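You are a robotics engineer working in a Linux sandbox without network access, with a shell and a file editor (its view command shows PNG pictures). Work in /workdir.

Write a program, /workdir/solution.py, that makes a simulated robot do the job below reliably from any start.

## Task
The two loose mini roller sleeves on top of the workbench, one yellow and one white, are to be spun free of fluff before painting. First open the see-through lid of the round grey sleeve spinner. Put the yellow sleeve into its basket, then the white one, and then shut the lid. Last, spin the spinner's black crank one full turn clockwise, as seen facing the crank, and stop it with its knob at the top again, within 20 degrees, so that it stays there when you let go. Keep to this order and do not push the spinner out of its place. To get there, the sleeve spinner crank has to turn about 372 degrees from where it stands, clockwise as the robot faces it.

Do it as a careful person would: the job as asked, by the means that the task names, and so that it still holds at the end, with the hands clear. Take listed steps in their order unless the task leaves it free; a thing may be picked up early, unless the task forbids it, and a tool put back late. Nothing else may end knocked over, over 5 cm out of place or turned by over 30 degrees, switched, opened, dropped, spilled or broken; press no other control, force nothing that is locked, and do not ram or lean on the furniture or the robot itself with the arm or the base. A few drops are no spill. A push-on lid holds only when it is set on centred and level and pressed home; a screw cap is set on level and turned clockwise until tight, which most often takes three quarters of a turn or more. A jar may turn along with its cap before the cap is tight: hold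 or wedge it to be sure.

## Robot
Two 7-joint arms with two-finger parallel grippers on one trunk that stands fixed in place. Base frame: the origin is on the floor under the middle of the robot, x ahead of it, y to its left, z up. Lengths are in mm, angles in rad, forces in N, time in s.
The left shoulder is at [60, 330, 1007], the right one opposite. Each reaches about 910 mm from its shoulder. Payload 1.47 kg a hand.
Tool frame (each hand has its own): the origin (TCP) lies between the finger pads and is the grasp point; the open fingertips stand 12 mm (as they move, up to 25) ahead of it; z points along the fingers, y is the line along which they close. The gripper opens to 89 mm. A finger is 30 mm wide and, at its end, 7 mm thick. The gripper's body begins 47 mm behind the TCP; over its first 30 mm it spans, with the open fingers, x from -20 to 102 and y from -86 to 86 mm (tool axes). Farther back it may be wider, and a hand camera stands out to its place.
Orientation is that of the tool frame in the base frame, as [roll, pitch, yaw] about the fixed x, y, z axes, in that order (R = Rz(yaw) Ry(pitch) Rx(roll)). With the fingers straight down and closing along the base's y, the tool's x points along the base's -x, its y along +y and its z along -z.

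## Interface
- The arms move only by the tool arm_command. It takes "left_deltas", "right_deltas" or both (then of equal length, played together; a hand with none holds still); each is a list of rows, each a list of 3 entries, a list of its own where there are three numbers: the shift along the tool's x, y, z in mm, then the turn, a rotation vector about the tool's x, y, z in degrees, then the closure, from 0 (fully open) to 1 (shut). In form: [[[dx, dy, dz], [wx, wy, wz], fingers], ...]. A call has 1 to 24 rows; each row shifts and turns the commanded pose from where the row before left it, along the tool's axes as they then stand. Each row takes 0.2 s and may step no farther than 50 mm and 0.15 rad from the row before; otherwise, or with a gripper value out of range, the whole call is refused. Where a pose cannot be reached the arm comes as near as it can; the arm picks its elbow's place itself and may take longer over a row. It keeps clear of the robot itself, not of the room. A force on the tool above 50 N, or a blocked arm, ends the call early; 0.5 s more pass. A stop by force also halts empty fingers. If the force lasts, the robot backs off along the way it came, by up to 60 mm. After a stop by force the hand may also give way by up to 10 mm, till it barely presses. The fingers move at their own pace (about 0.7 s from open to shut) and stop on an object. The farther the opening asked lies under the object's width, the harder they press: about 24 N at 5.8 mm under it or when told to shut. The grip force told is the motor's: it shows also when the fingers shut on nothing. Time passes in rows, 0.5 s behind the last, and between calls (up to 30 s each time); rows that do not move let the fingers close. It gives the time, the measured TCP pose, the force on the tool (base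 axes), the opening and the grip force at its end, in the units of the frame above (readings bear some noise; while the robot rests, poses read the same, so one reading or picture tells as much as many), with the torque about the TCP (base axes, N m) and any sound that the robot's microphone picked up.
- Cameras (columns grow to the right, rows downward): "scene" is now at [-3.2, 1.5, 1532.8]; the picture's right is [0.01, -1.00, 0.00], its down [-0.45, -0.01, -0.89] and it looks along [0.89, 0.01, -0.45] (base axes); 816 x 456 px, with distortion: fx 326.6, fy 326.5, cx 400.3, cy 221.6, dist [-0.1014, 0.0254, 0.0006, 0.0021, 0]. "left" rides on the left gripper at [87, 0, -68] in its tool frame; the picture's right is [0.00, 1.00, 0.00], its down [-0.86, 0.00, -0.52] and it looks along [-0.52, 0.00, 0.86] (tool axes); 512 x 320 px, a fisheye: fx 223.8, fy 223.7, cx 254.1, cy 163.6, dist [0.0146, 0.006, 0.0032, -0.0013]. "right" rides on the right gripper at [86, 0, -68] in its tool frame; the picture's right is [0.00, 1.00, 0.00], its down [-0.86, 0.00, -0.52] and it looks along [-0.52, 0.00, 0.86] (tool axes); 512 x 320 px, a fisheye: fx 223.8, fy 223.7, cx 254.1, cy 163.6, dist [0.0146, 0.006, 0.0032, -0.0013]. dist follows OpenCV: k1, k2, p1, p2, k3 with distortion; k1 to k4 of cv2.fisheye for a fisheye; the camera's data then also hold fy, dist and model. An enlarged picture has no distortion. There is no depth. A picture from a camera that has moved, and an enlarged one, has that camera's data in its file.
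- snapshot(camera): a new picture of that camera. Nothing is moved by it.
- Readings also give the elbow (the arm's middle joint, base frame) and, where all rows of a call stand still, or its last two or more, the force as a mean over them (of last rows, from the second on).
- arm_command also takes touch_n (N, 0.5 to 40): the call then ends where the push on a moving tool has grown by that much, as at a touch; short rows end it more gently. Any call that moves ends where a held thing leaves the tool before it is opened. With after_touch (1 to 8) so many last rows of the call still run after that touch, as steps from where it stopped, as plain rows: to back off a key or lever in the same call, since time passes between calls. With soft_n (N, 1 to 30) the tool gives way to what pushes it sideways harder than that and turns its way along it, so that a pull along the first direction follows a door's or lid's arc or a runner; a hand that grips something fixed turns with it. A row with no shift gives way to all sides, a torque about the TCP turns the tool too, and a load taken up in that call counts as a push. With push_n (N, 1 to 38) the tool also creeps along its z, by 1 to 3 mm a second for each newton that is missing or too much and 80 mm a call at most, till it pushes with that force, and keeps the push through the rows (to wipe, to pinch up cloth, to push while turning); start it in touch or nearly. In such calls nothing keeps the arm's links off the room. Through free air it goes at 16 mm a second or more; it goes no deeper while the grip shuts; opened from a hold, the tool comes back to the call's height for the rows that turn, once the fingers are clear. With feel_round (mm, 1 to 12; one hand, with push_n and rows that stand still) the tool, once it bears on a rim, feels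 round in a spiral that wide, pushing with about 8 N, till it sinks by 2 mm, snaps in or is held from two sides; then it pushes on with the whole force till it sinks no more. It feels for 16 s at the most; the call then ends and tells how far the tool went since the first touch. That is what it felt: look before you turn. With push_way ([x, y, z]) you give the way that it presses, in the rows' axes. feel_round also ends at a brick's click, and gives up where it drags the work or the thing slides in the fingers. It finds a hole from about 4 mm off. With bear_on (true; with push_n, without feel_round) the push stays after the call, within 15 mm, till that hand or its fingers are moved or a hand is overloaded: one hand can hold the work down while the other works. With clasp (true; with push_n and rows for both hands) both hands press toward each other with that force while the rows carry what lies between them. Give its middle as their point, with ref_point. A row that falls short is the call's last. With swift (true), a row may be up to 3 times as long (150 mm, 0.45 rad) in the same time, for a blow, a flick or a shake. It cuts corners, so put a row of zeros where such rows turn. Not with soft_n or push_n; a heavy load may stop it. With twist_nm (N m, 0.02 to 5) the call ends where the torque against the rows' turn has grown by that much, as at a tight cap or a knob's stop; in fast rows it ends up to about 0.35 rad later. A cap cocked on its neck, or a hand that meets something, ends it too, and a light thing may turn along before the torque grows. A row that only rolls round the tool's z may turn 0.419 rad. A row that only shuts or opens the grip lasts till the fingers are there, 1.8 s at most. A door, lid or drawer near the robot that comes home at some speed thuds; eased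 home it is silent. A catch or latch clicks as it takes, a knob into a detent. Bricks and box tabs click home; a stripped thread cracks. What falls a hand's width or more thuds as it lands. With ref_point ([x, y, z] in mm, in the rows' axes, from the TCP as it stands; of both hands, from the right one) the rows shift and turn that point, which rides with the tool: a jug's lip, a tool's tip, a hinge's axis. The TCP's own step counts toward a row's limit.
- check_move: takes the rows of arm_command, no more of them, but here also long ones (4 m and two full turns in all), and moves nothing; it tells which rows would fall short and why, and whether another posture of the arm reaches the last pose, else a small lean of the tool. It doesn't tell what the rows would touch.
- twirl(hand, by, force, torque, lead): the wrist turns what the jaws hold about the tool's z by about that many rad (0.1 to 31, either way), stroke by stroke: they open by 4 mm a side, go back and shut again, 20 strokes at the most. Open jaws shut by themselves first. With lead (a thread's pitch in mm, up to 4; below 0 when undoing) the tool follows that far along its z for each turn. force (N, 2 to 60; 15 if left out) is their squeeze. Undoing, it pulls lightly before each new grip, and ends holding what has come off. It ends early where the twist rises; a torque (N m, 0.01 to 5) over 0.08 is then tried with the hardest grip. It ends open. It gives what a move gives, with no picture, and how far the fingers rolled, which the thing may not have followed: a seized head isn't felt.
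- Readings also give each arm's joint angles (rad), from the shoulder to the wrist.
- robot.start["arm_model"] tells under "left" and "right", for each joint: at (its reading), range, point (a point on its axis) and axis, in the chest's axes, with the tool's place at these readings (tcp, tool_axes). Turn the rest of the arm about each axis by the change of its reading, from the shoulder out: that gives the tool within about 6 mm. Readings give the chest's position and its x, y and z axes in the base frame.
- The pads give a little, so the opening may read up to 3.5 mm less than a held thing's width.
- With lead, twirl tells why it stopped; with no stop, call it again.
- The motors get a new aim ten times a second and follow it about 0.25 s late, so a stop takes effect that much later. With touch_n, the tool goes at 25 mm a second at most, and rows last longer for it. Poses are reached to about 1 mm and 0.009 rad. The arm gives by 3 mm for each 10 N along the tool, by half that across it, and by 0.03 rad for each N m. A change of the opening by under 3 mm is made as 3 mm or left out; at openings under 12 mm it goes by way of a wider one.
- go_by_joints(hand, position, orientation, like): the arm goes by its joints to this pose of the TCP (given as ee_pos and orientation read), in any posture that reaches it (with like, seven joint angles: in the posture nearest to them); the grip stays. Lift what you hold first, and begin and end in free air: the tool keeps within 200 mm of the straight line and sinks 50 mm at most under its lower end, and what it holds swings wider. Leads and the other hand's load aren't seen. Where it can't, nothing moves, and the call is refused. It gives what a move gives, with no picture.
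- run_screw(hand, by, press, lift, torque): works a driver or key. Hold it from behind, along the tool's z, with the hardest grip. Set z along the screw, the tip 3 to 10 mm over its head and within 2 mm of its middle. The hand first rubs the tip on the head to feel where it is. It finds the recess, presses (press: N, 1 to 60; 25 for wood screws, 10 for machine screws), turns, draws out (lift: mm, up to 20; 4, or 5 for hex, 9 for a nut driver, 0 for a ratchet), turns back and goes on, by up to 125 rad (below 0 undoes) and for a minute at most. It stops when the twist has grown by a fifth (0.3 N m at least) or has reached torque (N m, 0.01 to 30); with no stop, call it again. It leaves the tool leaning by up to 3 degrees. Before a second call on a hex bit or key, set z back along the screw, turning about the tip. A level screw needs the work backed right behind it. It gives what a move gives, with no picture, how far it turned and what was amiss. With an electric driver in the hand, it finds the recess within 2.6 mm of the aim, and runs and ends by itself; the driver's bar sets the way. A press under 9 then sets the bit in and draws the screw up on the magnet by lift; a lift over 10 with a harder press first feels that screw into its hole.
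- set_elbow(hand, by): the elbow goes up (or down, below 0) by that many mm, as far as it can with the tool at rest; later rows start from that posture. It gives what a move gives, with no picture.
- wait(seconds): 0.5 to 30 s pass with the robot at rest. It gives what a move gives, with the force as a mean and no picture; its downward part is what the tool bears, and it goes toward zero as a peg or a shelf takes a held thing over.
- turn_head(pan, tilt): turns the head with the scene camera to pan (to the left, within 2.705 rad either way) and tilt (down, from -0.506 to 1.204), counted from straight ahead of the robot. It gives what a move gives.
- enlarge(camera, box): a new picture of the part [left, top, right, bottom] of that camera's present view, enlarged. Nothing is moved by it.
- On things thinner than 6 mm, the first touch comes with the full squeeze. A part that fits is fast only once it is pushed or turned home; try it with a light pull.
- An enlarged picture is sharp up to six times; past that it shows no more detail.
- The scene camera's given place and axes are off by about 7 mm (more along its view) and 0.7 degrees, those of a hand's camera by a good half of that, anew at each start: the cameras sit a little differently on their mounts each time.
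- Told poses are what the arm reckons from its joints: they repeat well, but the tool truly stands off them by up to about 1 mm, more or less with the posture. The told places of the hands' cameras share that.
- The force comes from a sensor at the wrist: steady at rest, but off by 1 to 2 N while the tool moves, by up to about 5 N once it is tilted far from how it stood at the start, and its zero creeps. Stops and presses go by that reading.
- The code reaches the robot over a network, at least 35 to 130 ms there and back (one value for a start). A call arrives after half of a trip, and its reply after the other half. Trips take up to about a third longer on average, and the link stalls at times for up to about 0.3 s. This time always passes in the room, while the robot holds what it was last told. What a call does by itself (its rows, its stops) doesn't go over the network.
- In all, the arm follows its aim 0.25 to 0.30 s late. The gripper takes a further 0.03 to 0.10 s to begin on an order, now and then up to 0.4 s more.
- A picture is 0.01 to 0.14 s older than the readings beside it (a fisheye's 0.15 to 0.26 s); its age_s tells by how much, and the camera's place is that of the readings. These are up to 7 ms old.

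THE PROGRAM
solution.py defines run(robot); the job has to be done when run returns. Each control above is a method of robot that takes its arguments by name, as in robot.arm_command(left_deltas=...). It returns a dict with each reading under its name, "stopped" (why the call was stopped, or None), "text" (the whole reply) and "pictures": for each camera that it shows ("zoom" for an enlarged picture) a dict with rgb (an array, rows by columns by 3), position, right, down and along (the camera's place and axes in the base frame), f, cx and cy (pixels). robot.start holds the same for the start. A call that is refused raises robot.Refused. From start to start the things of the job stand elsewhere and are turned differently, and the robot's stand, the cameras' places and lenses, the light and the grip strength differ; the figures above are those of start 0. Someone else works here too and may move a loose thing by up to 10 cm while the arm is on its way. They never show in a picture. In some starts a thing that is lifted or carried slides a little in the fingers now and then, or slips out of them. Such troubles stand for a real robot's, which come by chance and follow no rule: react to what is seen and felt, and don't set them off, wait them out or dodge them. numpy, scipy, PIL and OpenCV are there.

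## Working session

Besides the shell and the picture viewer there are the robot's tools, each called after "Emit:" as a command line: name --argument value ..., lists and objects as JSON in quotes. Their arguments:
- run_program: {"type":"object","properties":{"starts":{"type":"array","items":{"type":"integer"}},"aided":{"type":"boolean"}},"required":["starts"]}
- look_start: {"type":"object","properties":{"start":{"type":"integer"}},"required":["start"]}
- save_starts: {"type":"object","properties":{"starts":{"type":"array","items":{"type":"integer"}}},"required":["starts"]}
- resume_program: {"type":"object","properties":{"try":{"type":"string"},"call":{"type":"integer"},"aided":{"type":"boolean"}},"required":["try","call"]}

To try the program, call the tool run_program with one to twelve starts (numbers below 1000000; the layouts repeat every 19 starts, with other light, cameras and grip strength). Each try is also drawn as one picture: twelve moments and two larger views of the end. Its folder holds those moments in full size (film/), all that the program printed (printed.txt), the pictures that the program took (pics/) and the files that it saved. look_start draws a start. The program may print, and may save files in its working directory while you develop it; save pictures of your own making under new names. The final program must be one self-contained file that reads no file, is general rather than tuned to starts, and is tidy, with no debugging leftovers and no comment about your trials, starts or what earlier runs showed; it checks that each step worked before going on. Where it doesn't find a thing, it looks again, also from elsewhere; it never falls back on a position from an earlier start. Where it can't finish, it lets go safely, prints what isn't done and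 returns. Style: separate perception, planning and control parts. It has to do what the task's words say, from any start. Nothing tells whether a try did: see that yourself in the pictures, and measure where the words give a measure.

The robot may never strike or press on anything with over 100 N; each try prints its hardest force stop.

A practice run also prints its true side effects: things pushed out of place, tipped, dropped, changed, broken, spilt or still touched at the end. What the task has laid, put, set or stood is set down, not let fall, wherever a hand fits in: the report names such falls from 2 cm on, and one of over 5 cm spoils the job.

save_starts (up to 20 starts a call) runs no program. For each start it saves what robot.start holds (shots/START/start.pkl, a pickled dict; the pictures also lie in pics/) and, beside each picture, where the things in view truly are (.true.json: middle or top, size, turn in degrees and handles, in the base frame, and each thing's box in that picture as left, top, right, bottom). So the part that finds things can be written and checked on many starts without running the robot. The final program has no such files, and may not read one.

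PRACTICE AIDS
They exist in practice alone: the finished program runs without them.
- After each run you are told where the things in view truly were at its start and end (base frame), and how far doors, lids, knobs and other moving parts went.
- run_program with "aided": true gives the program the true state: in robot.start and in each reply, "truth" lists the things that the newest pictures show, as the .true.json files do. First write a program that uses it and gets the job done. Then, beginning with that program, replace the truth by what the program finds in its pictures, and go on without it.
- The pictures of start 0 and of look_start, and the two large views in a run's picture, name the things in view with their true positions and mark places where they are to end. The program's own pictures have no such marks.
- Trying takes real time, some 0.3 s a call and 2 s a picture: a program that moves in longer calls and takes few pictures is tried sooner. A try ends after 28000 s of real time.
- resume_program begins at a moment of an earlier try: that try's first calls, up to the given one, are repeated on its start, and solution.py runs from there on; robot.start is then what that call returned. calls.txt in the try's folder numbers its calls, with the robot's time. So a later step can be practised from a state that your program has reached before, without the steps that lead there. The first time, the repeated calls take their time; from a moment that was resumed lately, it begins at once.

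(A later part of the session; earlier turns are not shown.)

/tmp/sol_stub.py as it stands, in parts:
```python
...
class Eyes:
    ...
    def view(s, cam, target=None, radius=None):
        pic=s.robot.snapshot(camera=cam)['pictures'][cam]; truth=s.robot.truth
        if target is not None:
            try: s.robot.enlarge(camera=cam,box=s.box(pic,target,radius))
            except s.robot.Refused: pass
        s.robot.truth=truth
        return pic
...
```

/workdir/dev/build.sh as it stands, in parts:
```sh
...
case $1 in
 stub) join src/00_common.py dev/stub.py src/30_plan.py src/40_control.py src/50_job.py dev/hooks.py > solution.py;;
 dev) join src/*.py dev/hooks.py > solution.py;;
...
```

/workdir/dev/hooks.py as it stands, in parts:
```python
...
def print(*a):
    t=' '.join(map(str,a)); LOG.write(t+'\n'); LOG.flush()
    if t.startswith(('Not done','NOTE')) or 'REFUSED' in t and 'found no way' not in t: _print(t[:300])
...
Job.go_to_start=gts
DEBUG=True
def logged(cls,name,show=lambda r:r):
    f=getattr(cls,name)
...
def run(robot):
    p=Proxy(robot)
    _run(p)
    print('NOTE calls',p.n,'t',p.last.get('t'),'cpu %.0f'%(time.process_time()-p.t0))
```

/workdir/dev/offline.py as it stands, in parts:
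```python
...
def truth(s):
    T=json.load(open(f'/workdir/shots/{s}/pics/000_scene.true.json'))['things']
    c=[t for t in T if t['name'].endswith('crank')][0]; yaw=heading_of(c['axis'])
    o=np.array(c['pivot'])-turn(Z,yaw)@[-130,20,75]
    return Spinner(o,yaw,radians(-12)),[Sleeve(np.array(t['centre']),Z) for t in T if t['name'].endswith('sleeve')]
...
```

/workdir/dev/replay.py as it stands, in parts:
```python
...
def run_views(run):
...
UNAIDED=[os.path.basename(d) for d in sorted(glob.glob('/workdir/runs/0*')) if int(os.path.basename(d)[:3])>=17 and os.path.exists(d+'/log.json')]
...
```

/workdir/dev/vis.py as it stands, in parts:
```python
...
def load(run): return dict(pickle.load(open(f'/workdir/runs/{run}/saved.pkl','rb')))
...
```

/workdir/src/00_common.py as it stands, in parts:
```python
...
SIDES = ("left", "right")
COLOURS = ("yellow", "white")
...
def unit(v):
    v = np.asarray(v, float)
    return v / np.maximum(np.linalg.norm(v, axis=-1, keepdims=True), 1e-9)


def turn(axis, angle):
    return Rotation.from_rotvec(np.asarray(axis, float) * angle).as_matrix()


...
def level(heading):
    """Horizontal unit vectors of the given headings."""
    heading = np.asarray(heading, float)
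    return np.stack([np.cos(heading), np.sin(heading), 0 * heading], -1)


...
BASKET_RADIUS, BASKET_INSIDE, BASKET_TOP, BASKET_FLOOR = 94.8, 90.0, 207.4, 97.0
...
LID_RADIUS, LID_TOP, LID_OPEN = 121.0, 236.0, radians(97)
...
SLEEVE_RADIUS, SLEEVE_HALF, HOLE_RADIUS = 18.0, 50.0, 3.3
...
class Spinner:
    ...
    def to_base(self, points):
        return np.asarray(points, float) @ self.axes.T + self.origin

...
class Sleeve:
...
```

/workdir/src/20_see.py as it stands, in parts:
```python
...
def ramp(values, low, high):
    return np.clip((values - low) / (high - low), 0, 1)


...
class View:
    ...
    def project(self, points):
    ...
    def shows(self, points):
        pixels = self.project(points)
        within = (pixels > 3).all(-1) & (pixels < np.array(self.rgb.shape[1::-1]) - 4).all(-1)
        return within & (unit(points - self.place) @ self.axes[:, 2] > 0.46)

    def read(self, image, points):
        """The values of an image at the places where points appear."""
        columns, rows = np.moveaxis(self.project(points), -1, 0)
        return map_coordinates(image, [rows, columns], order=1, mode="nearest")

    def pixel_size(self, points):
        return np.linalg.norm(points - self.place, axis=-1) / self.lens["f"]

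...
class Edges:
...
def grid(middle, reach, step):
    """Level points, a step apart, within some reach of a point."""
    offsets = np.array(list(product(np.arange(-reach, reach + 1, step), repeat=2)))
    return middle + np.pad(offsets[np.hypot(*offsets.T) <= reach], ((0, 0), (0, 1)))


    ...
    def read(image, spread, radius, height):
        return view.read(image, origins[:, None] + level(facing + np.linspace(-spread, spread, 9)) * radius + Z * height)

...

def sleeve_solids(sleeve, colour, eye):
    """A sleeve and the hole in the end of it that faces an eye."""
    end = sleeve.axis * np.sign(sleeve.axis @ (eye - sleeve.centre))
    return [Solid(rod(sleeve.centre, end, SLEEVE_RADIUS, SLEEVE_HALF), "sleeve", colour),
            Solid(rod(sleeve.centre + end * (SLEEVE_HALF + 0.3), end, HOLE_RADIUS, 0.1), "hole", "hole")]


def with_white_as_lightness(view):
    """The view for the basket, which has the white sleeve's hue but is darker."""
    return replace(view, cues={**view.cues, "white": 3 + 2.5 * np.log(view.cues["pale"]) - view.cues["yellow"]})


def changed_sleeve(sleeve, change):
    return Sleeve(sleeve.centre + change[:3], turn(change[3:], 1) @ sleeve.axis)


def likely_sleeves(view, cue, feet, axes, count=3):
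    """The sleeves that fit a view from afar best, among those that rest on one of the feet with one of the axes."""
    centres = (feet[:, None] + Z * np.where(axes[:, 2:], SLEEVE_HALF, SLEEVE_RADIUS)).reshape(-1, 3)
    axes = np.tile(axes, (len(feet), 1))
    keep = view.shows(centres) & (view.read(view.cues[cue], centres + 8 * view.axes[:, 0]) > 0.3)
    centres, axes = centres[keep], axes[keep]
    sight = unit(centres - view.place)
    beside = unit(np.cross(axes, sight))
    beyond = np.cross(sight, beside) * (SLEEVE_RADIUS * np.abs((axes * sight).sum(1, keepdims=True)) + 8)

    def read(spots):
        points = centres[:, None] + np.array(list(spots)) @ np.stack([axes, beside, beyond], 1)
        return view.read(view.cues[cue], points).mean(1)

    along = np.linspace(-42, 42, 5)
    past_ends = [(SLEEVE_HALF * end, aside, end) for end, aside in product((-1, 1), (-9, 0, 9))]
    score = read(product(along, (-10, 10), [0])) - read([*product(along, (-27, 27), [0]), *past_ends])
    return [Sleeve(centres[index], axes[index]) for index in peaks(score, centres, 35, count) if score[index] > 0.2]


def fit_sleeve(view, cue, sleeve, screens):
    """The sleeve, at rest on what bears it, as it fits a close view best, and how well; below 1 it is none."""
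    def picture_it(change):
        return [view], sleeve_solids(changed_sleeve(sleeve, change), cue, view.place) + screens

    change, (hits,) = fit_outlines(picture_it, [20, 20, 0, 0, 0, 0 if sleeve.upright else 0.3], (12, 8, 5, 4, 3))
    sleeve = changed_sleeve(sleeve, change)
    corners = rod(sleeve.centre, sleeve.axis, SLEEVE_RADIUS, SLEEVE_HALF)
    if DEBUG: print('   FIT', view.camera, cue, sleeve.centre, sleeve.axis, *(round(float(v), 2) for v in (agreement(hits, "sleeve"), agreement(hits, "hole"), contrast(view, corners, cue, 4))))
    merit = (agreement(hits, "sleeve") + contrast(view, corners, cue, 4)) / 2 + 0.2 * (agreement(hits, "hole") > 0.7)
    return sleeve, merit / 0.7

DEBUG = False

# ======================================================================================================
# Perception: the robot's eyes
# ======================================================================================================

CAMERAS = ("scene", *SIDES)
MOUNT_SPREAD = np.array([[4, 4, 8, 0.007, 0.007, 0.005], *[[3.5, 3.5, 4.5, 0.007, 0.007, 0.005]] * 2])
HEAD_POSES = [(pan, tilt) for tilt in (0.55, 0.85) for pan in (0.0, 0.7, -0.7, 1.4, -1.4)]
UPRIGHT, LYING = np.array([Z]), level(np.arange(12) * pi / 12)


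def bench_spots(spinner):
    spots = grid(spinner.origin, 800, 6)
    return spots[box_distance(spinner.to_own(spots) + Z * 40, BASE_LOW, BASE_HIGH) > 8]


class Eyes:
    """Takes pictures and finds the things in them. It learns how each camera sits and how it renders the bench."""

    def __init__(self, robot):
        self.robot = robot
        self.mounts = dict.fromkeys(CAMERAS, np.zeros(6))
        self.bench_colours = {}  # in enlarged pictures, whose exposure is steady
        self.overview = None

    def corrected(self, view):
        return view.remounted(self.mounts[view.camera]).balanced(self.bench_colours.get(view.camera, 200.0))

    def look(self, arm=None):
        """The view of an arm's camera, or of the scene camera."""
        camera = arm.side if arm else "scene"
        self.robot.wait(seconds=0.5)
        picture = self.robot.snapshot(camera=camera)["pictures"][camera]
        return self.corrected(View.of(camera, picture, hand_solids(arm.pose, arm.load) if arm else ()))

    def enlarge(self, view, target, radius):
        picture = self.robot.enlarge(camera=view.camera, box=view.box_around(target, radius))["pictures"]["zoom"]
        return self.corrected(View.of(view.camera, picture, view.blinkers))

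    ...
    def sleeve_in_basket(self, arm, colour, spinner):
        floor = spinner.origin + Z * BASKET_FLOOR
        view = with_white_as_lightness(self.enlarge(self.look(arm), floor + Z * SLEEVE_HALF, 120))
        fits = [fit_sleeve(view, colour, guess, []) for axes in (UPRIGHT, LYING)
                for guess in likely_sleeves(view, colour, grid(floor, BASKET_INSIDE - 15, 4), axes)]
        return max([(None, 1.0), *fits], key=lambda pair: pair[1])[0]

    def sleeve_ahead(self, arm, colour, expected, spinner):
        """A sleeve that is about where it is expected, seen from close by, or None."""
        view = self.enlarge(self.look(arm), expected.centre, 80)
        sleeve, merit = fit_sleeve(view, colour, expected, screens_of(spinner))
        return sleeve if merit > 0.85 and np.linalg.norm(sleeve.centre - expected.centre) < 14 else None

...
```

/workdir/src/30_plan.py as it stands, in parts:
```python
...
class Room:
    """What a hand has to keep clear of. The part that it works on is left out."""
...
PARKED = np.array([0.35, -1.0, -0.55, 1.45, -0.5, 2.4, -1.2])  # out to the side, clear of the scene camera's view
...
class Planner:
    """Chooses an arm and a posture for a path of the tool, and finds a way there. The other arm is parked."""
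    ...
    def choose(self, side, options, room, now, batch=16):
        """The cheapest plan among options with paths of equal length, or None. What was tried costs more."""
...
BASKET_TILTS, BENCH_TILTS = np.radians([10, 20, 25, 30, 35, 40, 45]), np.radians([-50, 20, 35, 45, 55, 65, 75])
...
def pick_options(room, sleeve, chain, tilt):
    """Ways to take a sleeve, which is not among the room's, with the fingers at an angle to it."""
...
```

View /workdir/dev/out.png

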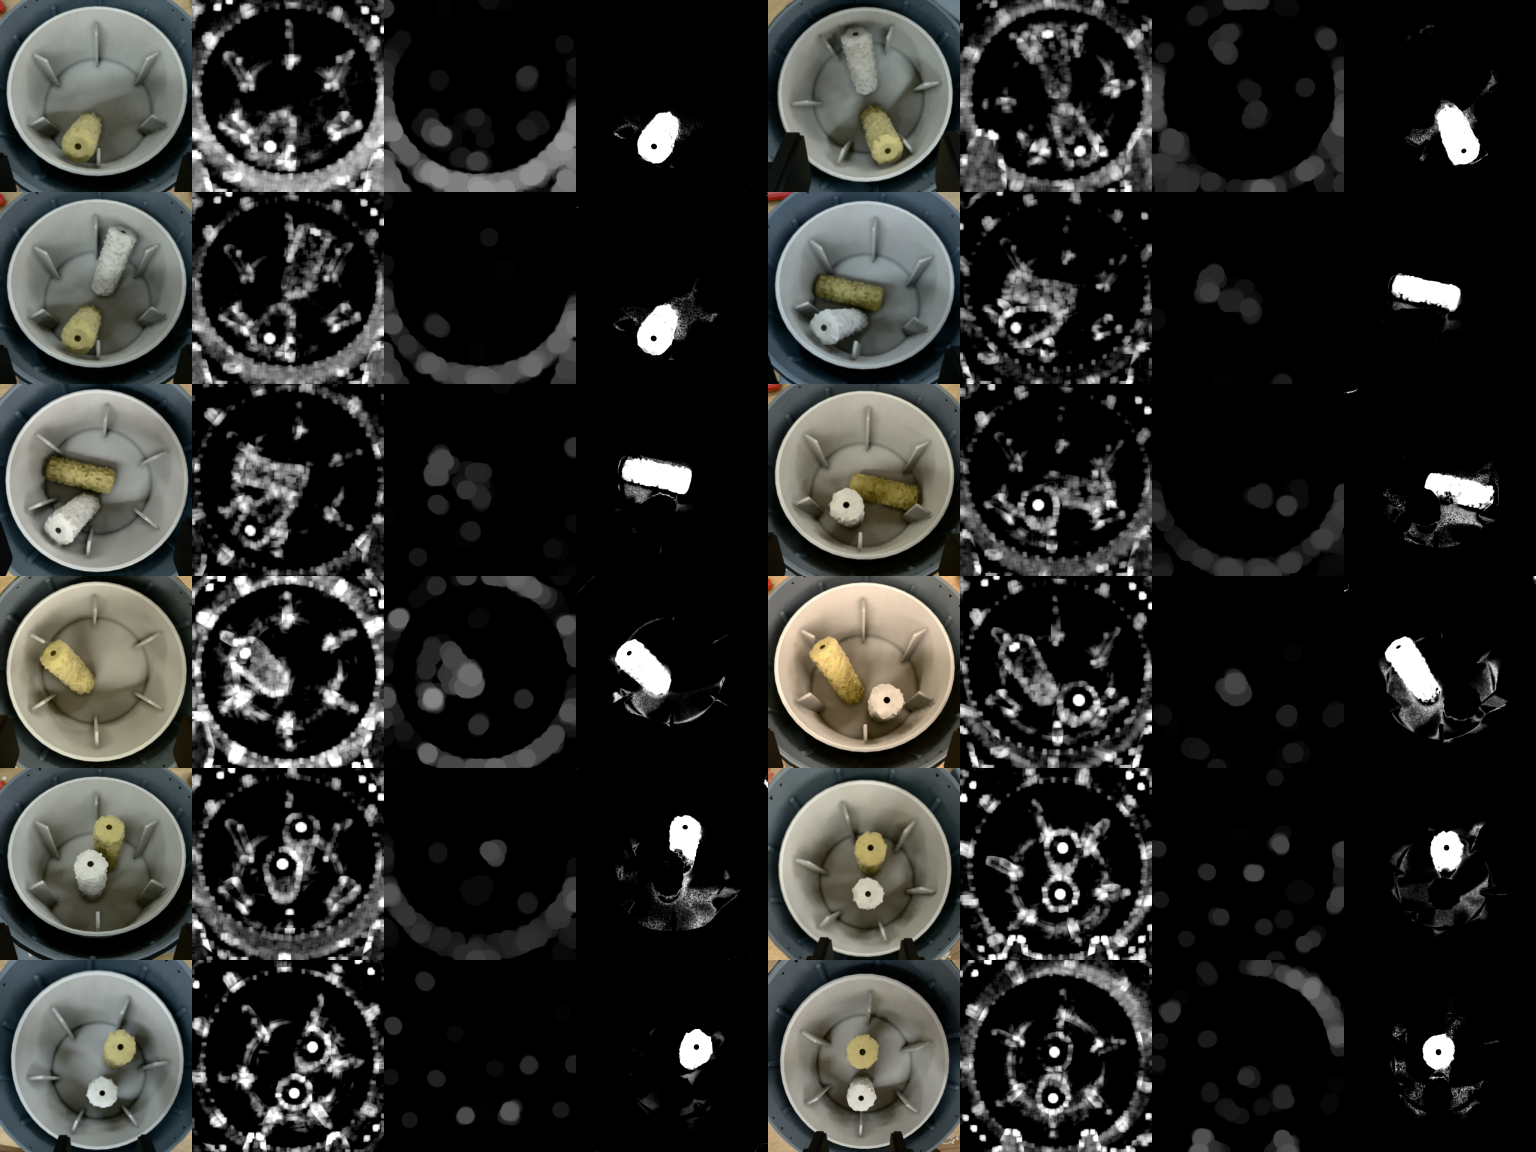

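```bash
cd /workdir && python3 - <<'EOF'
import re
p='src/20_see.py'; s=open(p).read()
old=s[s.index('def with_white_as_lightness'):s.index('def changed_sleeve')]
new='''def with_white_as_lightness(view, spinner):
    """The view for the basket, which has the white sleeve's hue: white is what is lighter than all round it."""
    def disc(radius):
        return cv2.getStructuringElement(cv2.MORPH_ELLIPSE, (2 * int(radius / view.pixel_size(mouth)) + 1,) * 2)

    mouth = spinner.origin + Z * BASKET_TOP
    within = np.zeros(view.rgb.shape[:2], np.uint8)
    cv2.fillPoly(within, [np.int32(view.project(mouth + level(np.arange(48) * pi / 24) * BASKET_INSIDE))], 1)
    light = np.where(within, np.log(view.cues["pale"]), np.float32(1))
    ground = cv2.morphologyEx(cv2.morphologyEx(light, cv2.MORPH_CLOSE, disc(5)), cv2.MORPH_OPEN, disc(24))
    white = ramp(light - ground, 0.03, 0.25) * (1 - view.cues["yellow"]) * within
    return replace(view, cues={**view.cues, "white": white})


'''
s=s.replace(old,new)
s=s.replace('''    centres = (feet[:, None] + Z * np.where(axes[:, 2:], SLEEVE_HALF, SLEEVE_RADIUS)).reshape(-1, 3)
''','''    heights = SLEEVE_HALF * axes[:, 2] + SLEEVE_RADIUS * np.hypot(*axes.T[:2])
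    centres = (feet[:, None] + Z * heights[:, None]).reshape(-1, 3)
''')
s=s.replace('''UPRIGHT, LYING = np.array([Z]), level(np.arange(12) * pi / 12)
''','''UPRIGHT, LYING = np.array([Z]), level(np.arange(12) * pi / 12)
LEANING = np.concatenate([level(np.arange(24) * pi / 12) * sin(lean) + Z * cos(lean) for lean in np.radians([30, 45, 60])])
''')
s=s.replace("floor + Z * SLEEVE_HALF, 120))\n","floor + Z * SLEEVE_HALF, 120), spinner)\n")
open(p,'w').write(s)
EOF
cat > dev/b2.py <<'EOF'
exec(open('/workdir/dev/replay.py').read())
from multiprocessing import Pool
runs=sys.argv[1:] or UNAIDED
def one(run):
    R,sp,mk=run_views(run); out=[]
    for r in R:
        if r.zoom and 'sleeve_in_basket' in r.who:
            floor=sp.origin+Z*BASKET_FLOOR; v=with_white_as_lightness(mk(r),sp); o=f'{r.n}:'
            for c in COLOURS:
                for axes in (UPRIGHT,LEANING,LYING):
                    fits=[fit_sleeve(v,c,g,[]) for g in likely_sleeves(v,c,grid(floor,BASKET_INSIDE-15,4),axes)]
                    o+=' %3d'%(100*max([m for _,m in fits],default=0))
                o+=' /' if c=='yellow' else ''
            out.append(o)
    return run[2:]+' '+' | '.join(out)
with Pool(4) as P:
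    for l in P.imap(one,runs): print(l,flush=True)
EOF
nproc; time OMP_NUM_THREADS=1 python3 dev/b2.py
```

```text
2
7_start0 132: 168  86  40 /  72  73  51 | 179: 165 105  53 /  42  52  39 | 230: 169  87  45 /  24  39  19 | 330: 150  85  55 /  81 105  52
8_start13 158: 166  76  35 /  55  73  34 | 212:  33  51  37 / 134  85  55
8_start14 132: 171  86  31 /  57  65  41 | 208: 151  91  38 / 147  70  66
8_start16 132: 168  87  27 /  61  69  55 | 176: 138  97  43 /  76  76  61
8_start17 131: 164  84  33 /  77  75  63 | 202: 142  89  62 /  71  75  75
9_start20 125: 163  94  44 /  73  68  54 | 168: 136  81  40 /  77  76  55
9_start21 137:   0   0   0 /  12  34  35 | 183: 163  87  47 /  66  60  50 | 231: 160 100  69 /  34  52  63 | 324: 165  78  52 /  67  75  52
9_start22 131: 166  89  38 /  69  75  63 | 175: 144  90  33 /  84  76  73
9_start23 129: 164  82  43 /  68  85  55 | 171: 153  82  35 / 129  74  63
9_start24 133: 168  84  35 /  61  51  34 | 180: 135  88  32 /  69 102  73
9_start37 141: 160  82  19 /  90  90  67 | 183: 154  75  32 / 123  85  56
0_start17 130: 168  87  37 /  83  74  52 | 173: 130  91  64 / 137  67  72
0_start21 134: 150 100  39 /  59  68  59 | 181: 133  66  60 / 158  66  53
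1_start25 128: 167  94  30 /  66  65  48 | 171: 129  84  36 /  90  72  66
1_start26 126: 155  94  47 /  73  67  55 | 169: 118  78  57 / 126  93  75
1_start27 135: 166  83  39 /  55  66  41 | 181: 147  87  50 / 156  94  56
1_start28 127: 170  79  35 /  56  53  40 | 170: 143  85  45 / 147  69  80
1_start29 132: 171  72  20 /  58  56  24 | 181: 161  81  36 / 130  67  52
1_start30 129: 162  79  34 /  81  57  37 | 173: 167  47  46 / 135  71  58
1_start31 128: 166  94  46 /  74  78  51 | 172: 144  89  41 /  86  78  78
1_start34 133: 163  93  43 /  77  72  60 | 180: 137  92  66 / 127  88  75 | 199: 123  97  49 /  55  59  54 | 347: 137  81  43 / 109  68  65
1_start35 125: 169  85  38 /  67  63  48 | 169: 143  60  51 / 137  80  69
1_start41 126: 166 102  36 /  69  72  45 | 170: 150  80  49 / 125  91  60
2_start1 129: 103  80  55 /  44  33  32 | 136: 103  74  47 /  31  39  18 | 149:  90  76  61 /  54  37  26 | 192: 106  75  56 /  83 117  66 | 199: 100  69  46 /  47  76  76 | 212:  89  74  64 /  63 126  66
2_start12 124:  82 111  51 /  25  38  24 | 132:  90 149  86 /  34  43  39 | 146:  96  83  53 /  43  31  29 | 186:  83  74  42 / 158  73  50 | 194:  87 131  80 / 112  64  59 | 206:  92  77  61 / 152  99  49
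2_start4 128:  70 125 110 /  55  49  41 | 136:  44 136 125 /  48  81  38 | 148:  74 126 113 /  56  60  68 | 218:  85 113 110 /  88 109  64 | 226:  30  80 125 /  75  87  50 | 237:  80  90 116 /  74 103  65
2_start6 127:  86  98  74 /  28  42  29 | 135:  56  84  71 /  26  39  27 | 146:  82 107  75 /  38  47  32 | 187:  75 102 100 / 139  67  49 | 194:  49  90  89 / 130  51  45 | 206:  74 117 112 / 142  59  41
real	0m34.766s
user	1m6.174s
sys	0m1.394s
```

```bash
cd /workdir && cat > dev/b5.py <<'EOF'
exec(open('/workdir/dev/replay.py').read())
from multiprocessing import Pool
runs=sys.argv[1:] or UNAIDED
def holes(v,floor):
    tops=grid(floor+Z*2*SLEEVE_HALF,BASKET_INSIDE-8,1.5)
    ring=tops[:,None]+level(np.arange(12)*pi/6)*7
    L=np.log(v.cues['pale'])
    depth=v.read(L,ring).min(1)-v.read(L,tops[:,None]+level(np.arange(4)*pi/2)*1).max(1)
    y=v.read(v.cues['yellow'],ring).mean(1)
    return [(depth*m).max() for m in (y>.5,y<.5)]
def rough(v,floor):
    px=v.pixel_size(floor)
    L=cv2.GaussianBlur(np.log(v.cues['pale']).astype(np.float32),(0,0),0.5/px)
    e=np.sqrt(np.maximum(cv2.cornerMinEigenVal(L,int(6/px)),1e-12))
    base=np.percentile(v.read(e,grid(floor,60,4)),25)
    le=np.log(e/base)
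    axes=np.r_[LYING,LEANING[24:]]; feet=grid(floor,60,5)
    h=SLEEVE_HALF*axes[:,2]+SLEEVE_RADIUS*np.hypot(*axes.T[:2])
    C=(feet[:,None]+Z*h[:,None]).reshape(-1,3); A=np.tile(axes,(len(feet),1))
    k=np.maximum(*(np.hypot(*(C+e_*A*45-floor).T[:2]) for e_ in(-1,1)))<BASKET_INSIDE-12; C,A=C[k],A[k]
    S=unit(C-v.place); B=unit(np.cross(A,S))
    sp=np.array(list(product(np.linspace(-40,40,9),(-12,-4,4,12))))
    P=C[:,None]+sp@np.stack([A,B],1)
    r=v.read(le,P); y=v.read(v.cues['yellow'],P)
    return [np.percentile(r*m,25,axis=1).max() for m in (y>.7,y<.7)]
def one(run):
    R,sp,mk=run_views(run); out=[]
    for r in R:
        if r.zoom and 'sleeve_in_basket' in r.who:
            floor=sp.origin+Z*BASKET_FLOOR; v=mk(r)
            out.append(f'{r.n}: h %3d %3d r %3d %3d'%tuple(100*np.r_[holes(v,floor),rough(v,floor)]))
    return run[2:]+' '+' | '.join(out)
with Pool(2) as P:
    for l in P.imap(one,runs): print(l,flush=True)
EOF
time OMP_NUM_THREADS=1 python3 dev/b5.py
```

```text
7_start0 132: h 229  54 r   9  43 | 179: h 151  48 r 114  40 | 230: h 193  61 r  37  53 | 330: h 202 190 r   0  45
8_start13 158: h 199  71 r  17  67 | 212: h 161 254 r   0 101
8_start14 132: h 226  58 r   4  63 | 208: h 201 194 r  20  96
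8_start16 132: h 224  58 r  37  54 | 176: h 231 203 r   0  63
8_start17 131: h 232  69 r  27  41 | 202: h 229 206 r   4  52
9_start20 125: h 221  66 r  51  50 | 168: h 237 205 r  21  55
9_start21 137: h   0  56 r   0 102 | 183: h 176  64 r 117  91 | 231: h 149  52 r 212  71 | 324: h 210 277 r  52 139
9_start22 131: h 231  57 r  16  40 | 175: h 213 197 r   1  55
9_start23 129: h 209  60 r  37  57 | 171: h 218 267 r   0  93
9_start24 133: h 217  68 r  49  70 | 180: h 208 194 r  19  79
9_start37 141: h 209  50 r  32  72 | 183: h 164 257 r   0 161
0_start17 130: h 247  67 r  26  41 | 173: h 201 236 r   0  57
0_start21 134: h 183  67 r 113  83 | 181: h 175 275 r  23  65
1_start25 128: h 228  58 r  71  66 | 171: h 205 186 r  19  58
1_start26 126: h 189  60 r  91  67 | 169: h 198 221 r  29  52
1_start27 135: h 211  66 r  50  80 | 181: h 198 225 r  14  46
1_start28 127: h 221  86 r  34  41 | 170: h 204 204 r   0  55
1_start29 132: h 222  71 r   0  76 | 181: h 267 258 r   0 105
1_start30 129: h 208  61 r   0  41 | 173: h 232 262 r   0  84
1_start31 128: h 205  54 r  62  56 | 172: h 215 196 r   0  56
1_start34 133: h 202  56 r  13  44 | 180: h 220 188 r   2  48 | 199: h 149 195 r  97 103 | 347: h 225 241 r  38  61
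1_start35 125: h 202  50 r  59  83 | 169: h 240 226 r  14  66
1_start41 126: h 199  56 r  14  45 | 170: h 223 211 r  11  53
2_start1 129: h 141  54 r  93  52 | 136: h 138  44 r  34  41 | 149: h 142  51 r 137  74 | 192: h 144  65 r  75  80 | 199: h 146  45 r   7  80 | 212: h 143  64 r 114 112
2_start12 124: h 115  43 r 181  75 | 132: h 122  47 r 201  67 | 146: h 122  41 r 201  95 | 186: h 112 238 r 155 139 | 194: h 124 266 r 175 133 | 206: h 115 270 r 160 147
2_start4 128: h   7  52 r 215  46 | 136: h   9  50 r 203  35 | 148: h  12  56 r 190  35 | 218: h  11 136 r 206 155 | 226: h   2 141 r 176 131 | 237: h  10 152 r 183 124
2_start6 127: h  42  49 r 121  45 | 135: h  12  50 r 122  69 | 146: h  15  62 r 166  67 | 187: h   6 254 r 104  71 | 194: h  11 279 r 115  80 | 206: h  10 256 r 148 110
real	0m6.661s
user	0m11.375s
sys	0m1.205s
```

```bash
cd /workdir && cat > dev/b5.py <<'EOF'
exec(open('/workdir/dev/replay.py').read())
from multiprocessing import Pool
runs=sys.argv[1:] or UNAIDED
def rough(v,floor):
    px=v.pixel_size(floor)
    L=cv2.GaussianBlur(np.log(v.rgb[...,0]).astype(np.float32),(0,0),0.5/px)
    e=np.sqrt(np.maximum(cv2.cornerMinEigenVal(L,int(6/px)),1e-12))
    base=np.percentile(v.read(e,grid(floor,60,4)),25)
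    le=np.log(e/base)
    axes=np.r_[LYING,LEANING[24:]]; feet=grid(floor,60,4)
    h=SLEEVE_HALF*axes[:,2]+SLEEVE_RADIUS*np.hypot(*axes.T[:2])
    C=(feet[:,None]+Z*h[:,None]).reshape(-1,3); A=np.tile(axes,(len(feet),1))
    k=np.maximum(*(np.hypot(*(C+e_*A*45-floor).T[:2]) for e_ in(-1,1)))<BASKET_INSIDE-5
    k&=np.abs((unit(C-v.place)*A).sum(1))<0.8; C,A=C[k],A[k]
    S=unit(C-v.place); B=unit(np.cross(A,S))
    def rd(im,offs): return v.read(im,C[:,None]+np.array(list(product(np.linspace(-40,40,9),offs)))@np.stack([A,B],1)).reshape(len(C),9,-1)
    r=ramp(rd(le,(-11,-4,4,11)),0.3,1.2).mean((1,2)); y=rd(v.cues['yellow'],(-11,0,11)).mean((1,2))
    Lb=cv2.GaussianBlur(L,(0,0),1/px)
    st=[ramp(rd(Lb,(s*8,s*12)).mean(2)-rd(Lb,(s*18,s*21,s*24)).min(2),0.02,0.2).mean(1) for s in(-1,1)]
    st=np.minimum(*st); o=''
    for m in (y>.8,y<.3):
        i=np.argmax(r*st*m); o+=' %2d=%2d*%2d'%(99*(r*st*m)[i],99*r[i],99*st[i])
    return o
def one(run):
    R,sp,mk=run_views(run); out=[]
    for r in R:
        if r.zoom and 'sleeve_in_basket' in r.who:
            floor=sp.origin+Z*BASKET_FLOOR; v=mk(r)
            out.append(f'{r.n}:'+rough(v,floor))
    return run[2:]+' '+' | '.join(out)
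with Pool(2) as P:
    for l in P.imap(one,runs): print(l,flush=True)
EOF
time OMP_NUM_THREADS=1 python3 dev/b5.py
```

```text
7_start0 132: 24=42*56 21=39*53 | 179: 43=70*60 30=50*60 | 230: 26=49*52 22=36*61 | 330: 26=30*88 40=59*68
8_start13 158: 24=28*86 19=37*50 | 212:  0=56* 0 49=63*77
8_start14 132: 24=37*65 24=44*54 | 208: 49=63*77 55=71*77
8_start16 132: 30=49*61 20=45*45 | 176: 35=45*77 51=58*87
8_start17 131: 22=44*51 20=44*45 | 202: 36=49*72 42=54*76
9_start20 125: 54=69*78 23=50*44 | 168: 36=42*84 51=63*80
9_start21 137:  0=24*20 26=34*76 | 183: 53=74*70 29=56*52 | 231: 52=86*60 32=56*57 | 324: 52=62*83 72=80*89
9_start22 131: 35=50*69 19=35*53 | 175: 31=46*66 40=61*66
9_start23 129: 27=37*72 22=38*57 | 171: 37=48*75 52=58*88
9_start24 133: 38=54*69 22=56*40 | 180: 48=62*77 53=74*71
9_start37 141: 37=55*67 32=48*65 | 183:  0=73*13 63=78*80
0_start17 130: 30=49*60 19=41*47 | 173: 35=50*69 47=60*78
0_start21 134: 58=72*78 29=48*61 | 181: 52=59*88 49=60*81
1_start25 128: 50=75*66 27=53*51 | 171: 45=51*86 53=73*71
1_start26 126: 58=69*83 26=55*47 | 169: 49=56*88 51=66*77
1_start27 135: 41=55*74 31=76*41 | 181: 42=54*76 53=61*85
1_start28 127: 31=39*78 21=37*56 | 170: 37=48*77 41=57*71
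1_start29 132:  0=38* 9 32=54*58 | 181: 36=40*88 52=60*86
1_start30 129: 19=35*54 20=48*43 | 173: 35=40*88 50=60*83
1_start31 128: 46=64*71 26=47*54 | 172: 38=54*71 49=65*76
1_start34 133: 35=46*75 17=41*43 | 180: 32=44*73 37=56*66 | 199: 42=67*63 46=60*77 | 347: 32=45*70 45=47*93
1_start35 125: 37=62*59 29=51*57 | 169: 42=60*68 54=66*82
1_start41 126: 41=52*78 19=40*47 | 170: 38=49*77 46=61*75
2_start1 129: 69=69*99 20=43*46 | 136: 50=56*87 14=37*36 | 149: 82=86*94 30=65*45 | 192: 61=61*99 61=61*99 | 199: 40=45*88 53=53*98 | 212: 72=72*99 75=75*99
2_start12 124: 98=98*99 30=61*48 | 132: 98=98*99 28=55*50 | 146: 98=98*99 34=76*44 | 186: 97=97*99 53=68*77 | 194: 91=92*97 60=69*85 | 206: 94=94*99 59=79*73
2_start4 128: 98=98*98 34=45*75 | 136: 98=98*99 30=53*55 | 148: 98=98*99 32=39*81 | 218: 99=99*99 86=86*99 | 226: 98=98*99 62=68*90 | 237: 98=98*99 70=70*99
2_start6 127: 88=88*99 21=35*61 | 135: 82=82*99 23=41*55 | 146: 96=96*99 26=57*45 | 187: 80=84*94 44=50*88 | 194: 86=86*99 52=57*91 | 206: 94=94*99 49=63*77
real	0m17.091s
user	0m29.982s
sys	0m3.030s
```

```bash
cd /workdir && python3 - <<'EOF'
p='src/20_see.py'; s=open(p).read()
s=s.replace(s[s.index('def with_white_as_lightness'):s.index('def changed_sleeve')],'')
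old=s[s.index('def likely_sleeves'):s.index('    keep = view.shows(centres) &')]
s=s.replace(old,'''def resting(feet, axes):
    """The centres and axes of the sleeves that rest over each of the feet with each of the axes."""
    heights = SLEEVE_HALF * axes[:, 2] + SLEEVE_RADIUS * np.hypot(*axes.T[:2])
    return (feet[:, None] + Z * heights[:, None]).reshape(-1, 3), np.tile(axes, (len(feet), 1))


def likely_sleeves(view, cue, feet, axes, count=3):
    """The resting sleeves that fit a view from afar best."""
    centres, axes = resting(feet, axes)
''')
old=s[s.index('UPRIGHT, LYING = '):s.index('def bench_spots')]
s=s.replace(old,'\n\n')
s=s.replace('''def sleeve_solids(sleeve, colour, eye):''','''UPRIGHT, LYING = np.array([Z]), level(np.arange(12) * pi / 12)
LEANING = np.array([level(way * pi / 12) * cos(rise) + Z * sin(rise) for way, rise in product(range(24), (0.5, 0.8))])


def sleeve_solids(sleeve, colour, eye):''')
s=s.replace('''    return sleeve, merit / 0.7

DEBUG = False
''','''    return sleeve, merit / 0.7


def standing_in_basket(view, floor):
    """Centres and axes of upright sleeves, with how clearly each shows its hole and how yellow it is."""
    centres, axes = resting(grid(floor, BASKET_INSIDE - 8, 1.5), UPRIGHT)
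    hole, rim = (centres[:, None] + Z * SLEEVE_HALF + level(np.arange(12) * pi / 6) * radius for radius in (1, 7))
    light = np.log(view.cues["pale"])
    depth = view.read(light, rim).min(1) - view.read(light, hole).max(1)
    return centres, axes, depth / 1.1, view.read(view.cues["yellow"], rim).mean(1)


def fallen_in_basket(view, floor):
    """The same for sleeves that lie or lean. They show by their rough sides and by the shade along these."""
    centres, axes = resting(grid(floor, 60, 4), np.r_[LYING, LEANING])
    sight = unit(centres - view.place)
    reach = np.maximum(*(np.hypot(*(centres + axes * end - floor).T[:2]) for end in (-SLEEVE_HALF, SLEEVE_HALF)))
    keep = (reach < BASKET_INSIDE) & (np.abs((axes * sight).sum(1)) < 0.8)
    centres, axes, beside = centres[keep], axes[keep], unit(np.cross(axes, sight))[keep]
    pixel = view.pixel_size(floor)
    light = cv2.GaussianBlur(np.log(view.rgb[..., 0]), (0, 0), 0.5 / pixel)
    speckle = np.log(np.maximum(cv2.cornerMinEigenVal(light, int(6 / pixel)), 1e-12))
    rough = ramp(speckle - np.percentile(view.read(speckle, grid(floor, 60, 4)), 25), 0.6, 2.4)

    def read(image, *offsets):
        spines = centres[:, None] + axes[:, None] * np.linspace(-40, 40, 9)[:, None]
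        return np.array([view.read(image, spines + beside[:, None] * offset) for offset in offsets])

    def shade(side):
        step = read(light, 8 * side, 12 * side).mean(0) - read(light, 18 * side, 21 * side, 24 * side).min(0)
        return ramp(step, 0.02, 0.2).mean(1)

    merit = read(rough, -11, -4, 4, 11).mean((0, 2)) * np.minimum(shade(-1), shade(1)) ** 2
    return centres, axes, merit / 0.42, read(view.cues["yellow"], -11, 0, 11).mean((0, 2))


def find_in_basket(view, colour, floor):
    """The sleeve of a colour that a view into the basket shows most clearly, and how clearly; below 1 it is none."""
    finds = zip(standing_in_basket(view, floor), fallen_in_basket(view, floor))
    centres, axes, merit, yellowness = map(np.concatenate, finds)
    merit = merit * (yellowness > 0.75 if colour == "yellow" else yellowness < 0.4)
    return Sleeve(centres[merit.argmax()], axes[merit.argmax()]), merit.max()

DEBUG = False
''')
old=s[s.index('        view = with_white_as_lightness('):s.index('    def sleeve_ahead')]
s=s.replace(old,'''        sleeve, merit = find_in_basket(self.enlarge(self.look(arm), floor + Z * SLEEVE_HALF, 120), colour, floor)
        return sleeve if merit > 1 else None

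''')
open(p,'w').write(s)
EOF
cat > dev/b2.py <<'EOF'
exec(open('/workdir/dev/replay.py').read())
from multiprocessing import Pool
runs=sys.argv[1:] or UNAIDED
def one(run):
    R,sp,mk=run_views(run); out=[]
    for r in R:
        if r.zoom and 'sleeve_in_basket' in r.who:
            floor=sp.origin+Z*BASKET_FLOOR; v=mk(r); o=f'{r.n}:'
            for c in COLOURS:
                s,m=find_in_basket(v,c,floor); o+=' %3d%s'%(100*m,'^' if s.upright else '_' if s.axis[2]==0 else '/')
                if r.seen and m>1: o+='(%d)'%min(np.linalg.norm(s.centre-t['centre']) for t in r.seen)
            out.append(o)
    return run[2:]+' '+' | '.join(out)
with Pool(2) as P:
    for l in P.imap(one,runs): print(l,flush=True)
EOF
time OMP_NUM_THREADS=1 python3 dev/b2.py
```

```text
7_start0 132: 197^  46^ | 179: 135^  44/ | 230: 176^  55^ | 330: 178^ 168^
8_start13 158: 174^  58^ | 212: 146^ 228^
8_start14 132: 202^  52^ | 208: 176^ 175^
8_start16 132: 199^  53^ | 176: 203^ 180^
8_start17 131: 208^  63^ | 202: 207^ 183^
9_start20 125: 198^  57^ | 168: 209^ 186^
9_start21 137:   0^  51^ | 183: 159^  46/ | 231: 135^  58/ | 324: 189^ 252^
9_start22 131: 207^  51^ | 175: 194^ 175^
9_start23 129: 189^  53^ | 171: 195^ 241^
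9_start24 133: 196^  58^ | 180: 189^ 169^
9_start37 141: 190^  52/ | 183: 149^ 234^
0_start17 130: 225^(1)  61^ | 173: 180^(1) 214^(1)
0_start21 134: 163^(2)  57^ | 181: 159^(1) 250^(0)
1_start25 128: 207^  52^ | 171: 184^ 169^
1_start26 126: 166^  54^ | 169: 179^ 197^
1_start27 135: 190^  51^ | 181: 176^ 204^
1_start28 127: 197^  76^ | 170: 186^ 179^
1_start29 132: 202^  64^ | 181: 237^ 233^
1_start30 129: 184^  45^ | 173: 207^ 235^
1_start31 128: 186^  45^ | 172: 195^ 177^
1_start34 133: 184^  51^ | 180: 193^ 171^ | 199: 135^ 173^ | 347: 205^ 218^
1_start35 125: 178^  46/ | 169: 217^ 191^
1_start41 126: 173^  48^ | 170: 189^ 183^
2_start1 129: 166/(5)  49^ | 136: 125^(21)  36^ | 149: 204/(5)  54/ | 192: 149/(4) 144/(7) | 199: 133^(20) 128/(5) | 212: 174/(4) 181/(7)
2_start12 124: 236/(5)  64/ | 132: 237/(12)  59/ | 146: 236_(35)  47/ | 186: 233/(5) 210^(1) | 194: 221/(12) 242^(1) | 206: 227_(35) 245^(2)
2_start4 128: 236/(31) 102/(52) | 136: 237/(22)  57/ | 148: 235_(3)  82/ | 218: 238/(29) 207/(5) | 226: 236/(31) 136/(7) | 237: 236/(29) 169/(5)
2_start6 127: 204/(2)  44^ | 135: 197/(10)  45^ | 146: 230/(8)  51^ | 187: 191/(35) 223^(0) | 194: 207/(31) 247^(1) | 206: 227_(6) 231^(1)
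real	0m33.629s
user	0m56.842s
sys	0m9.468s
```

```bash
cd /workdir && python3 - <<'EOF'
p='src/20_see.py'; s=open(p).read()
s=s.replace("merit / 0.42,","merit / 0.47,")
s=s.replace("\nDEBUG = False\n","\n")
s='\n'.join(l for l in s.split('\n') if 'if DEBUG' not in l)
open(p,'w').write(s)
p='dev/hooks.py'; s=open(p).read()
s=s.replace("DEBUG=True\n",'''_fs=fit_sleeve
def fit_sleeve(view,cue,sleeve,screens):
    r=_fs(view,cue,sleeve,screens); print('   FIT',view.camera,cue,r[0].centre,r[0].axis,round(float(r[1]),2)); return r
_fb=find_in_basket
def find_in_basket(view,cue,floor):
    r=_fb(view,cue,floor); print('   BASKET',view.camera,cue,r[0].centre,r[0].axis,round(float(r[1]),2)); return r
''')
open(p,'w').write(s)
EOF
awk 'length>120{print FILENAME":"FNR": "$0}' src/*.py; python3 -m pyflakes --version; python3 -m pycodestyle --version; python3 -m flake8 --version; cat dev/why.py dev/mc.py
```

```text
src/20_see.py:25:     return {"black": 1 - rgb.mean(-1), "hole": 1 - rgb.mean(-1), "pale": rgb.mean(-1), "blue": rgb[..., 2] - rgb[..., 0],
src/20_see.py:139:                    side * np.r_[block([-16, gap, tip - 45], [16, gap + 18, tip - 32]), block([-16, 5, -60], [16, 65, -50])]]
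src/20_see.py:322:         return view.read(image, origins[:, None] + level(facing + np.linspace(-spread, spread, 9)) * radius + Z * height)
src/30_plan.py:523:         gap = min(room.hand_gap([*path, path[2]._replace(opening=SLEEVE_WIDTH)]), room.load_gap(path[3:], held_sleeve(tilt)))
src/30_plan.py:571:             elbow_room = min((rod_distance(foot + Z * SLEEVE_RADIUS, s.centre, s.axis, SLEEVE_WIDTH, SLEEVE_HALF + SLEEVE_RADIUS)
src/50_job.py:66:         plans = [self.planner.choose(side, options_for(self.arms[side]), room, self.arms[side].joints) for side in sides]
src/50_job.py:210:         return self.best_plan(lambda _: basket_options(room, load, arm.chain, not self.in_basket, count), room, [arm.side])
exec(open('/workdir/dev/offline.py').read().split("if __name__")[0])
def why(P,side,path,room,n=400):
    ch=P.chains[side]; rng=np.random.default_rng(1)
    for i,w in enumerate(path):
        q=rng.uniform(ch.low,ch.high,(n,7))*0.8
        q,ok=ch.solve(w.place[None],w.axes[None],q,60,0.2); q=q[ok]
        if not len(q): print(i,'unreach',ch.stretch([w]).round()); continue
        b=ch.balls(q); m=np.minimum(q-ch.low,ch.high-q).min(1); g=(room.distance(b)-ch.ball_radii).min(1); bg=P.body_gap(side,q); c=P.posture_cost(side,q,room)
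        k=np.argmin(c) if np.isfinite(c).any() else np.argmax(np.minimum(np.minimum(g,bg),m*100))
        print(i,'n',len(q),'fit',np.isfinite(c).sum(),'best',q[k],'m %.2f g %.0f bg %.0f c %.2f'%(m[k],g[k],bg[k],c[k]),'elbow',b[k,0].round())
def setup(s):
    st=pickle.load(open(f'/workdir/shots/{s}/start.pkl','rb')); P=Planner(st); sp,sl=truth(s); return P,sp,sl
exec(open('/workdir/dev/offline.py').read().split("if __name__")[0])
for s in range(19):
    sp,sl=truth(s)
    T=json.load(open(f'/workdir/shots/{s}/pics/000_scene.true.json'))['things']
    print(s,sp.origin.round(),[ (sp.to_own(x.centre)[:2].round().tolist(), round(float(box_distance(sp.to_own(x.centre),BASE_LOW,BASE_HIGH)))) for x in sl])
python3.13: No module named pyflakes
python3.13: No module named pycodestyle
python3.13: No module named flake8
```

```bash
cd /workdir && python3 dev/mc.py; cat dev/offline.py
```

```text
0 [ 640. -100.  880.] [([-8.0, 386.0], 236), ([25.0, 463.0], 313)]
1 [ 640. -150.  880.] [([139.0, 294.0], 144), ([-162.0, 257.0], 112)]
2 [ 690. -150.  880.] [([-71.0, 475.0], 325), ([131.0, 330.0], 180)]
3 [ 640. -150.  880.] [([-186.0, 129.0], 56), ([147.0, 414.0], 265)]
4 [640. -50. 880.] [([-106.0, 448.0], 298), ([8.0, 289.0], 139)]
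5 [ 640. -150.  880.] [([-119.0, 355.0], 205), ([87.0, 238.0], 88)]
6 [ 640. -100.  880.] [([134.0, 281.0], 131), ([-2.0, 335.0], 185)]
7 [ 640. -150.  880.] [([-100.0, 454.0], 304), ([-47.0, 396.0], 246)]
8 [ 690. -100.  880.] [([-137.0, 360.0], 210), ([15.0, 186.0], 36)]
9 [690. -50. 880.] [([-140.0, 445.0], 295), ([-1.0, 501.0], 351)]
10 [ 690. -150.  880.] [([-47.0, 298.0], 148), ([-118.0, 329.0], 179)]
11 [640. -50. 880.] [([-87.0, 463.0], 313), ([121.0, 320.0], 170)]
12 [ 640. -150.  880.] [([128.0, 393.0], 243), ([27.0, 210.0], 60)]
13 [ 347. -559.  880.] [([108.0, 330.0], 180), ([-170.0, 224.0], 84)]
14 [ 640. -150.  880.] [([-47.0, 337.0], 187), ([239.0, 416.0], 287)]
15 [ 640. -150.  880.] [([-170.0, 196.0], 61), ([123.0, 294.0], 144)]
16 [ 640. -100.  880.] [([-166.0, 120.0], 36), ([91.0, 355.0], 205)]
17 [ 640. -100.  880.] [([49.0, 444.0], 294), ([64.0, 347.0], 197)]
18 [594. 382. 880.] [([-9.0, 379.0], 229), ([-176.0, 363.0], 218)]
import sys,time,json,pickle
exec(open('/workdir/src/00_common.py').read()); exec(open('/workdir/src/30_plan.py').read())
np.set_printoptions(precision=2,suppress=True,linewidth=170)
def truth(s):
    T=json.load(open(f'/workdir/shots/{s}/pics/000_scene.true.json'))['things']
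    c=[t for t in T if t['name'].endswith('crank')][0]; yaw=heading_of(c['axis'])
    o=np.array(c['pivot'])-turn(Z,yaw)@[-130,20,75]
    return Spinner(o,yaw,radians(-12)),[Sleeve(np.array(t['centre']),Z) for t in T if t['name'].endswith('sleeve')]
if __name__=='__main__':
  for s in map(int,sys.argv[1:]):
    st=pickle.load(open(f'/workdir/shots/{s}/start.pkl','rb')); P=Planner(st); sp,sl=truth(s); room=Room(sp,tuple(sl)); print('==',s,sp.origin)
    for side in SIDES:
        ch=P.chains[side]; now=PARKED
        t=time.time(); p=P.choose(side,lid_options(room,LID_OPEN),replace(room,with_lid=False),now)
        print(side,'lid',p and (round(p.cost,2),np.degrees(p.detail).round(),p.joints[0],p.joints[-1]),round(time.time()-t,1))
        for b,e in ((-12,360),(-12,180),(180,360)):
            t=time.time(); p=P.choose(side,crank_options(Room(sp),radians(b),radians(e)),Room(sp),now)
            print(side,'crank',b,e,p and (round(p.cost,2),np.degrees(p.detail).round(),p.joints[0],p.joints[-1]),round(time.time()-t,1))
```

```bash
cd /workdir && cat > dev/l3.py <<'EOF'
exec(open('/workdir/dev/offline.py').read().split("if __name__")[0])
from multiprocessing import Pool
def can(P,room,sl):
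    for name,tilts in (('B',BASKET_TILTS),('r',BENCH_TILTS)):
        for side in SIDES:
            o=[p for t in tilts for p in pick_options(room,sl,P.chains[side],t)]
            if o and P.choose(side,o,room,PARKED): return name
    return '.'
def one(s):
    st=pickle.load(open(f'/workdir/shots/{s}/start.pkl','rb')); P=Planner(st); sp,sl=truth(s); sp=replace(sp,lid=LID_OPEN); room=Room(sp)
    out=[f'== {s} {sp.origin}']
    for nm,p0,n in (('left x=-80',[-80,150],Y),('left x=0',[0,150],Y),('left x=80',[80,150],Y),('front y=100',[-130,110],-X),('front y=20',[-130,20],-X)):
        row=nm.ljust(12)
        for h in (0,30,60,90,120,150):
            ax=turn(Z,radians(h))@np.cross(Z,n); row+=f'  {h}:'
            for g in (0,10,20,30,45,60,80):
                c=np.r_[p0,18]+n*(g+50*abs(ax@n)+18*np.sqrt(max(1-(ax@n)**2,0)))
                row+=can(P,room,Sleeve(sp.to_base(c),sp.axes@ax))
        out.append(row)
    return '\n'.join(out)
with Pool(2) as Q:
    for l in Q.imap(one,list(map(int,sys.argv[1:]))): print(l,flush=True)
EOF
time OMP_NUM_THREADS=1 python3 dev/l3.py 0 8 13 18
```

```text
== 0 [ 640. -100.  880.]
left x=-80    0:....BBB  30:.rrrrrB  60:.BBBBBB  90:.BBBBBB  120:.BBBBBB  150:.BBBBBB
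left x=0      0:.....BB  30:....rrB  60:.rrrrrr  90:.BBBBBB  120:.BBBBBB  150:.BBBBBB
left x=80     0:.....BB  30:....rrr  60:.......  90:BBBBBBB  120:BBBBBBB  150:BBBBBBB
front y=100   0:...BBBB  30:..BBBBB  60:.BBBBBB  90:.BBBBrr  120:.BBBBBB  150:....rBB
front y=20    0:......B  30:..BBBBB  60:..BBBBB  90:..BBBBB  120:..BBBBB  150:..BBBBB
== 8 [ 690. -100.  880.]
left x=-80    0:....BBB  30:....rrB  60:.BrrrrB  90:.BBBBBB  120:.BBBBBB  150:.BBBBBB
left x=0      0:.....BB  30:....rrB  60:.......  90:.BBBBBB  120:BBBBBBB  150:BBBBBBB
left x=80     0:.....BB  30:....rrr  60:.......  90:.......  120:BBBBBBB  150:BBBBBBB
front y=100   0:...BBBB  30:..BBBBB  60:.BBBBBB  90:.BBBBBB  120:.BBBBBB  150:....rBB
front y=20    0:......B  30:..BBBBB  60:..BBBBB  90:..BBBBB  120:..BBBBB  150:..BBBBB
== 13 [ 346.78 -559.07  880.  ]
left x=-80    0:....BBB  30:.BBBrrB  60:.BBrrrB  90:.BBBBBB  120:BBBBBBB  150:BBBBBBB
left x=0      0:.....BB  30:.rrrrrB  60:.rrrrrr  90:.BBBBrr  120:.BBBBBB  150:BBBBBBB
left x=80     0:.....BB  30:.rrrrrr  60:.rrrrrr  90:.rrrrrr  120:.BBBBBB  150:.BBBBBB
front y=100   0:...BBBB  30:BBBBBBB  60:BBBBBBB  90:BBBrrrr  120:....rrB  150:....rrB
front y=20    0:......B  30:BBBBBBB  60:BBBBB..  90:.......  120:.......  150:..B....
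== 18 [594.07 381.78 880.  ]
left x=-80    0:....BBB  30:.BBBBBB  60:.BBBBBB  90:.BBBBBB  120:.BBBBBB  150:.BBBBBB
left x=0      0:.....BB  30:.BBBBBB  60:.BBBBBB  90:.BBBBBB  120:.BBBBBB  150:.BBBBBB
left x=80     0:.....BB  30:.rrrrrr  60:.BBBBBB  90:.BBBBBB  120:.BBBBBB  150:.BBBBBB
front y=100   0:...BBBB  30:..BBrrr  60:BBrrrrr  90:BBBBBBB  120:BBBBBBB  150:....BBB
front y=20    0:......B  30:BBBBBBB  60:.BBBBBB  90:.BBBBBB  120:.BBBBBB  150:BBBBBBB
real	0m37.590s
user	1m7.850s
sys	0m0.084s
```

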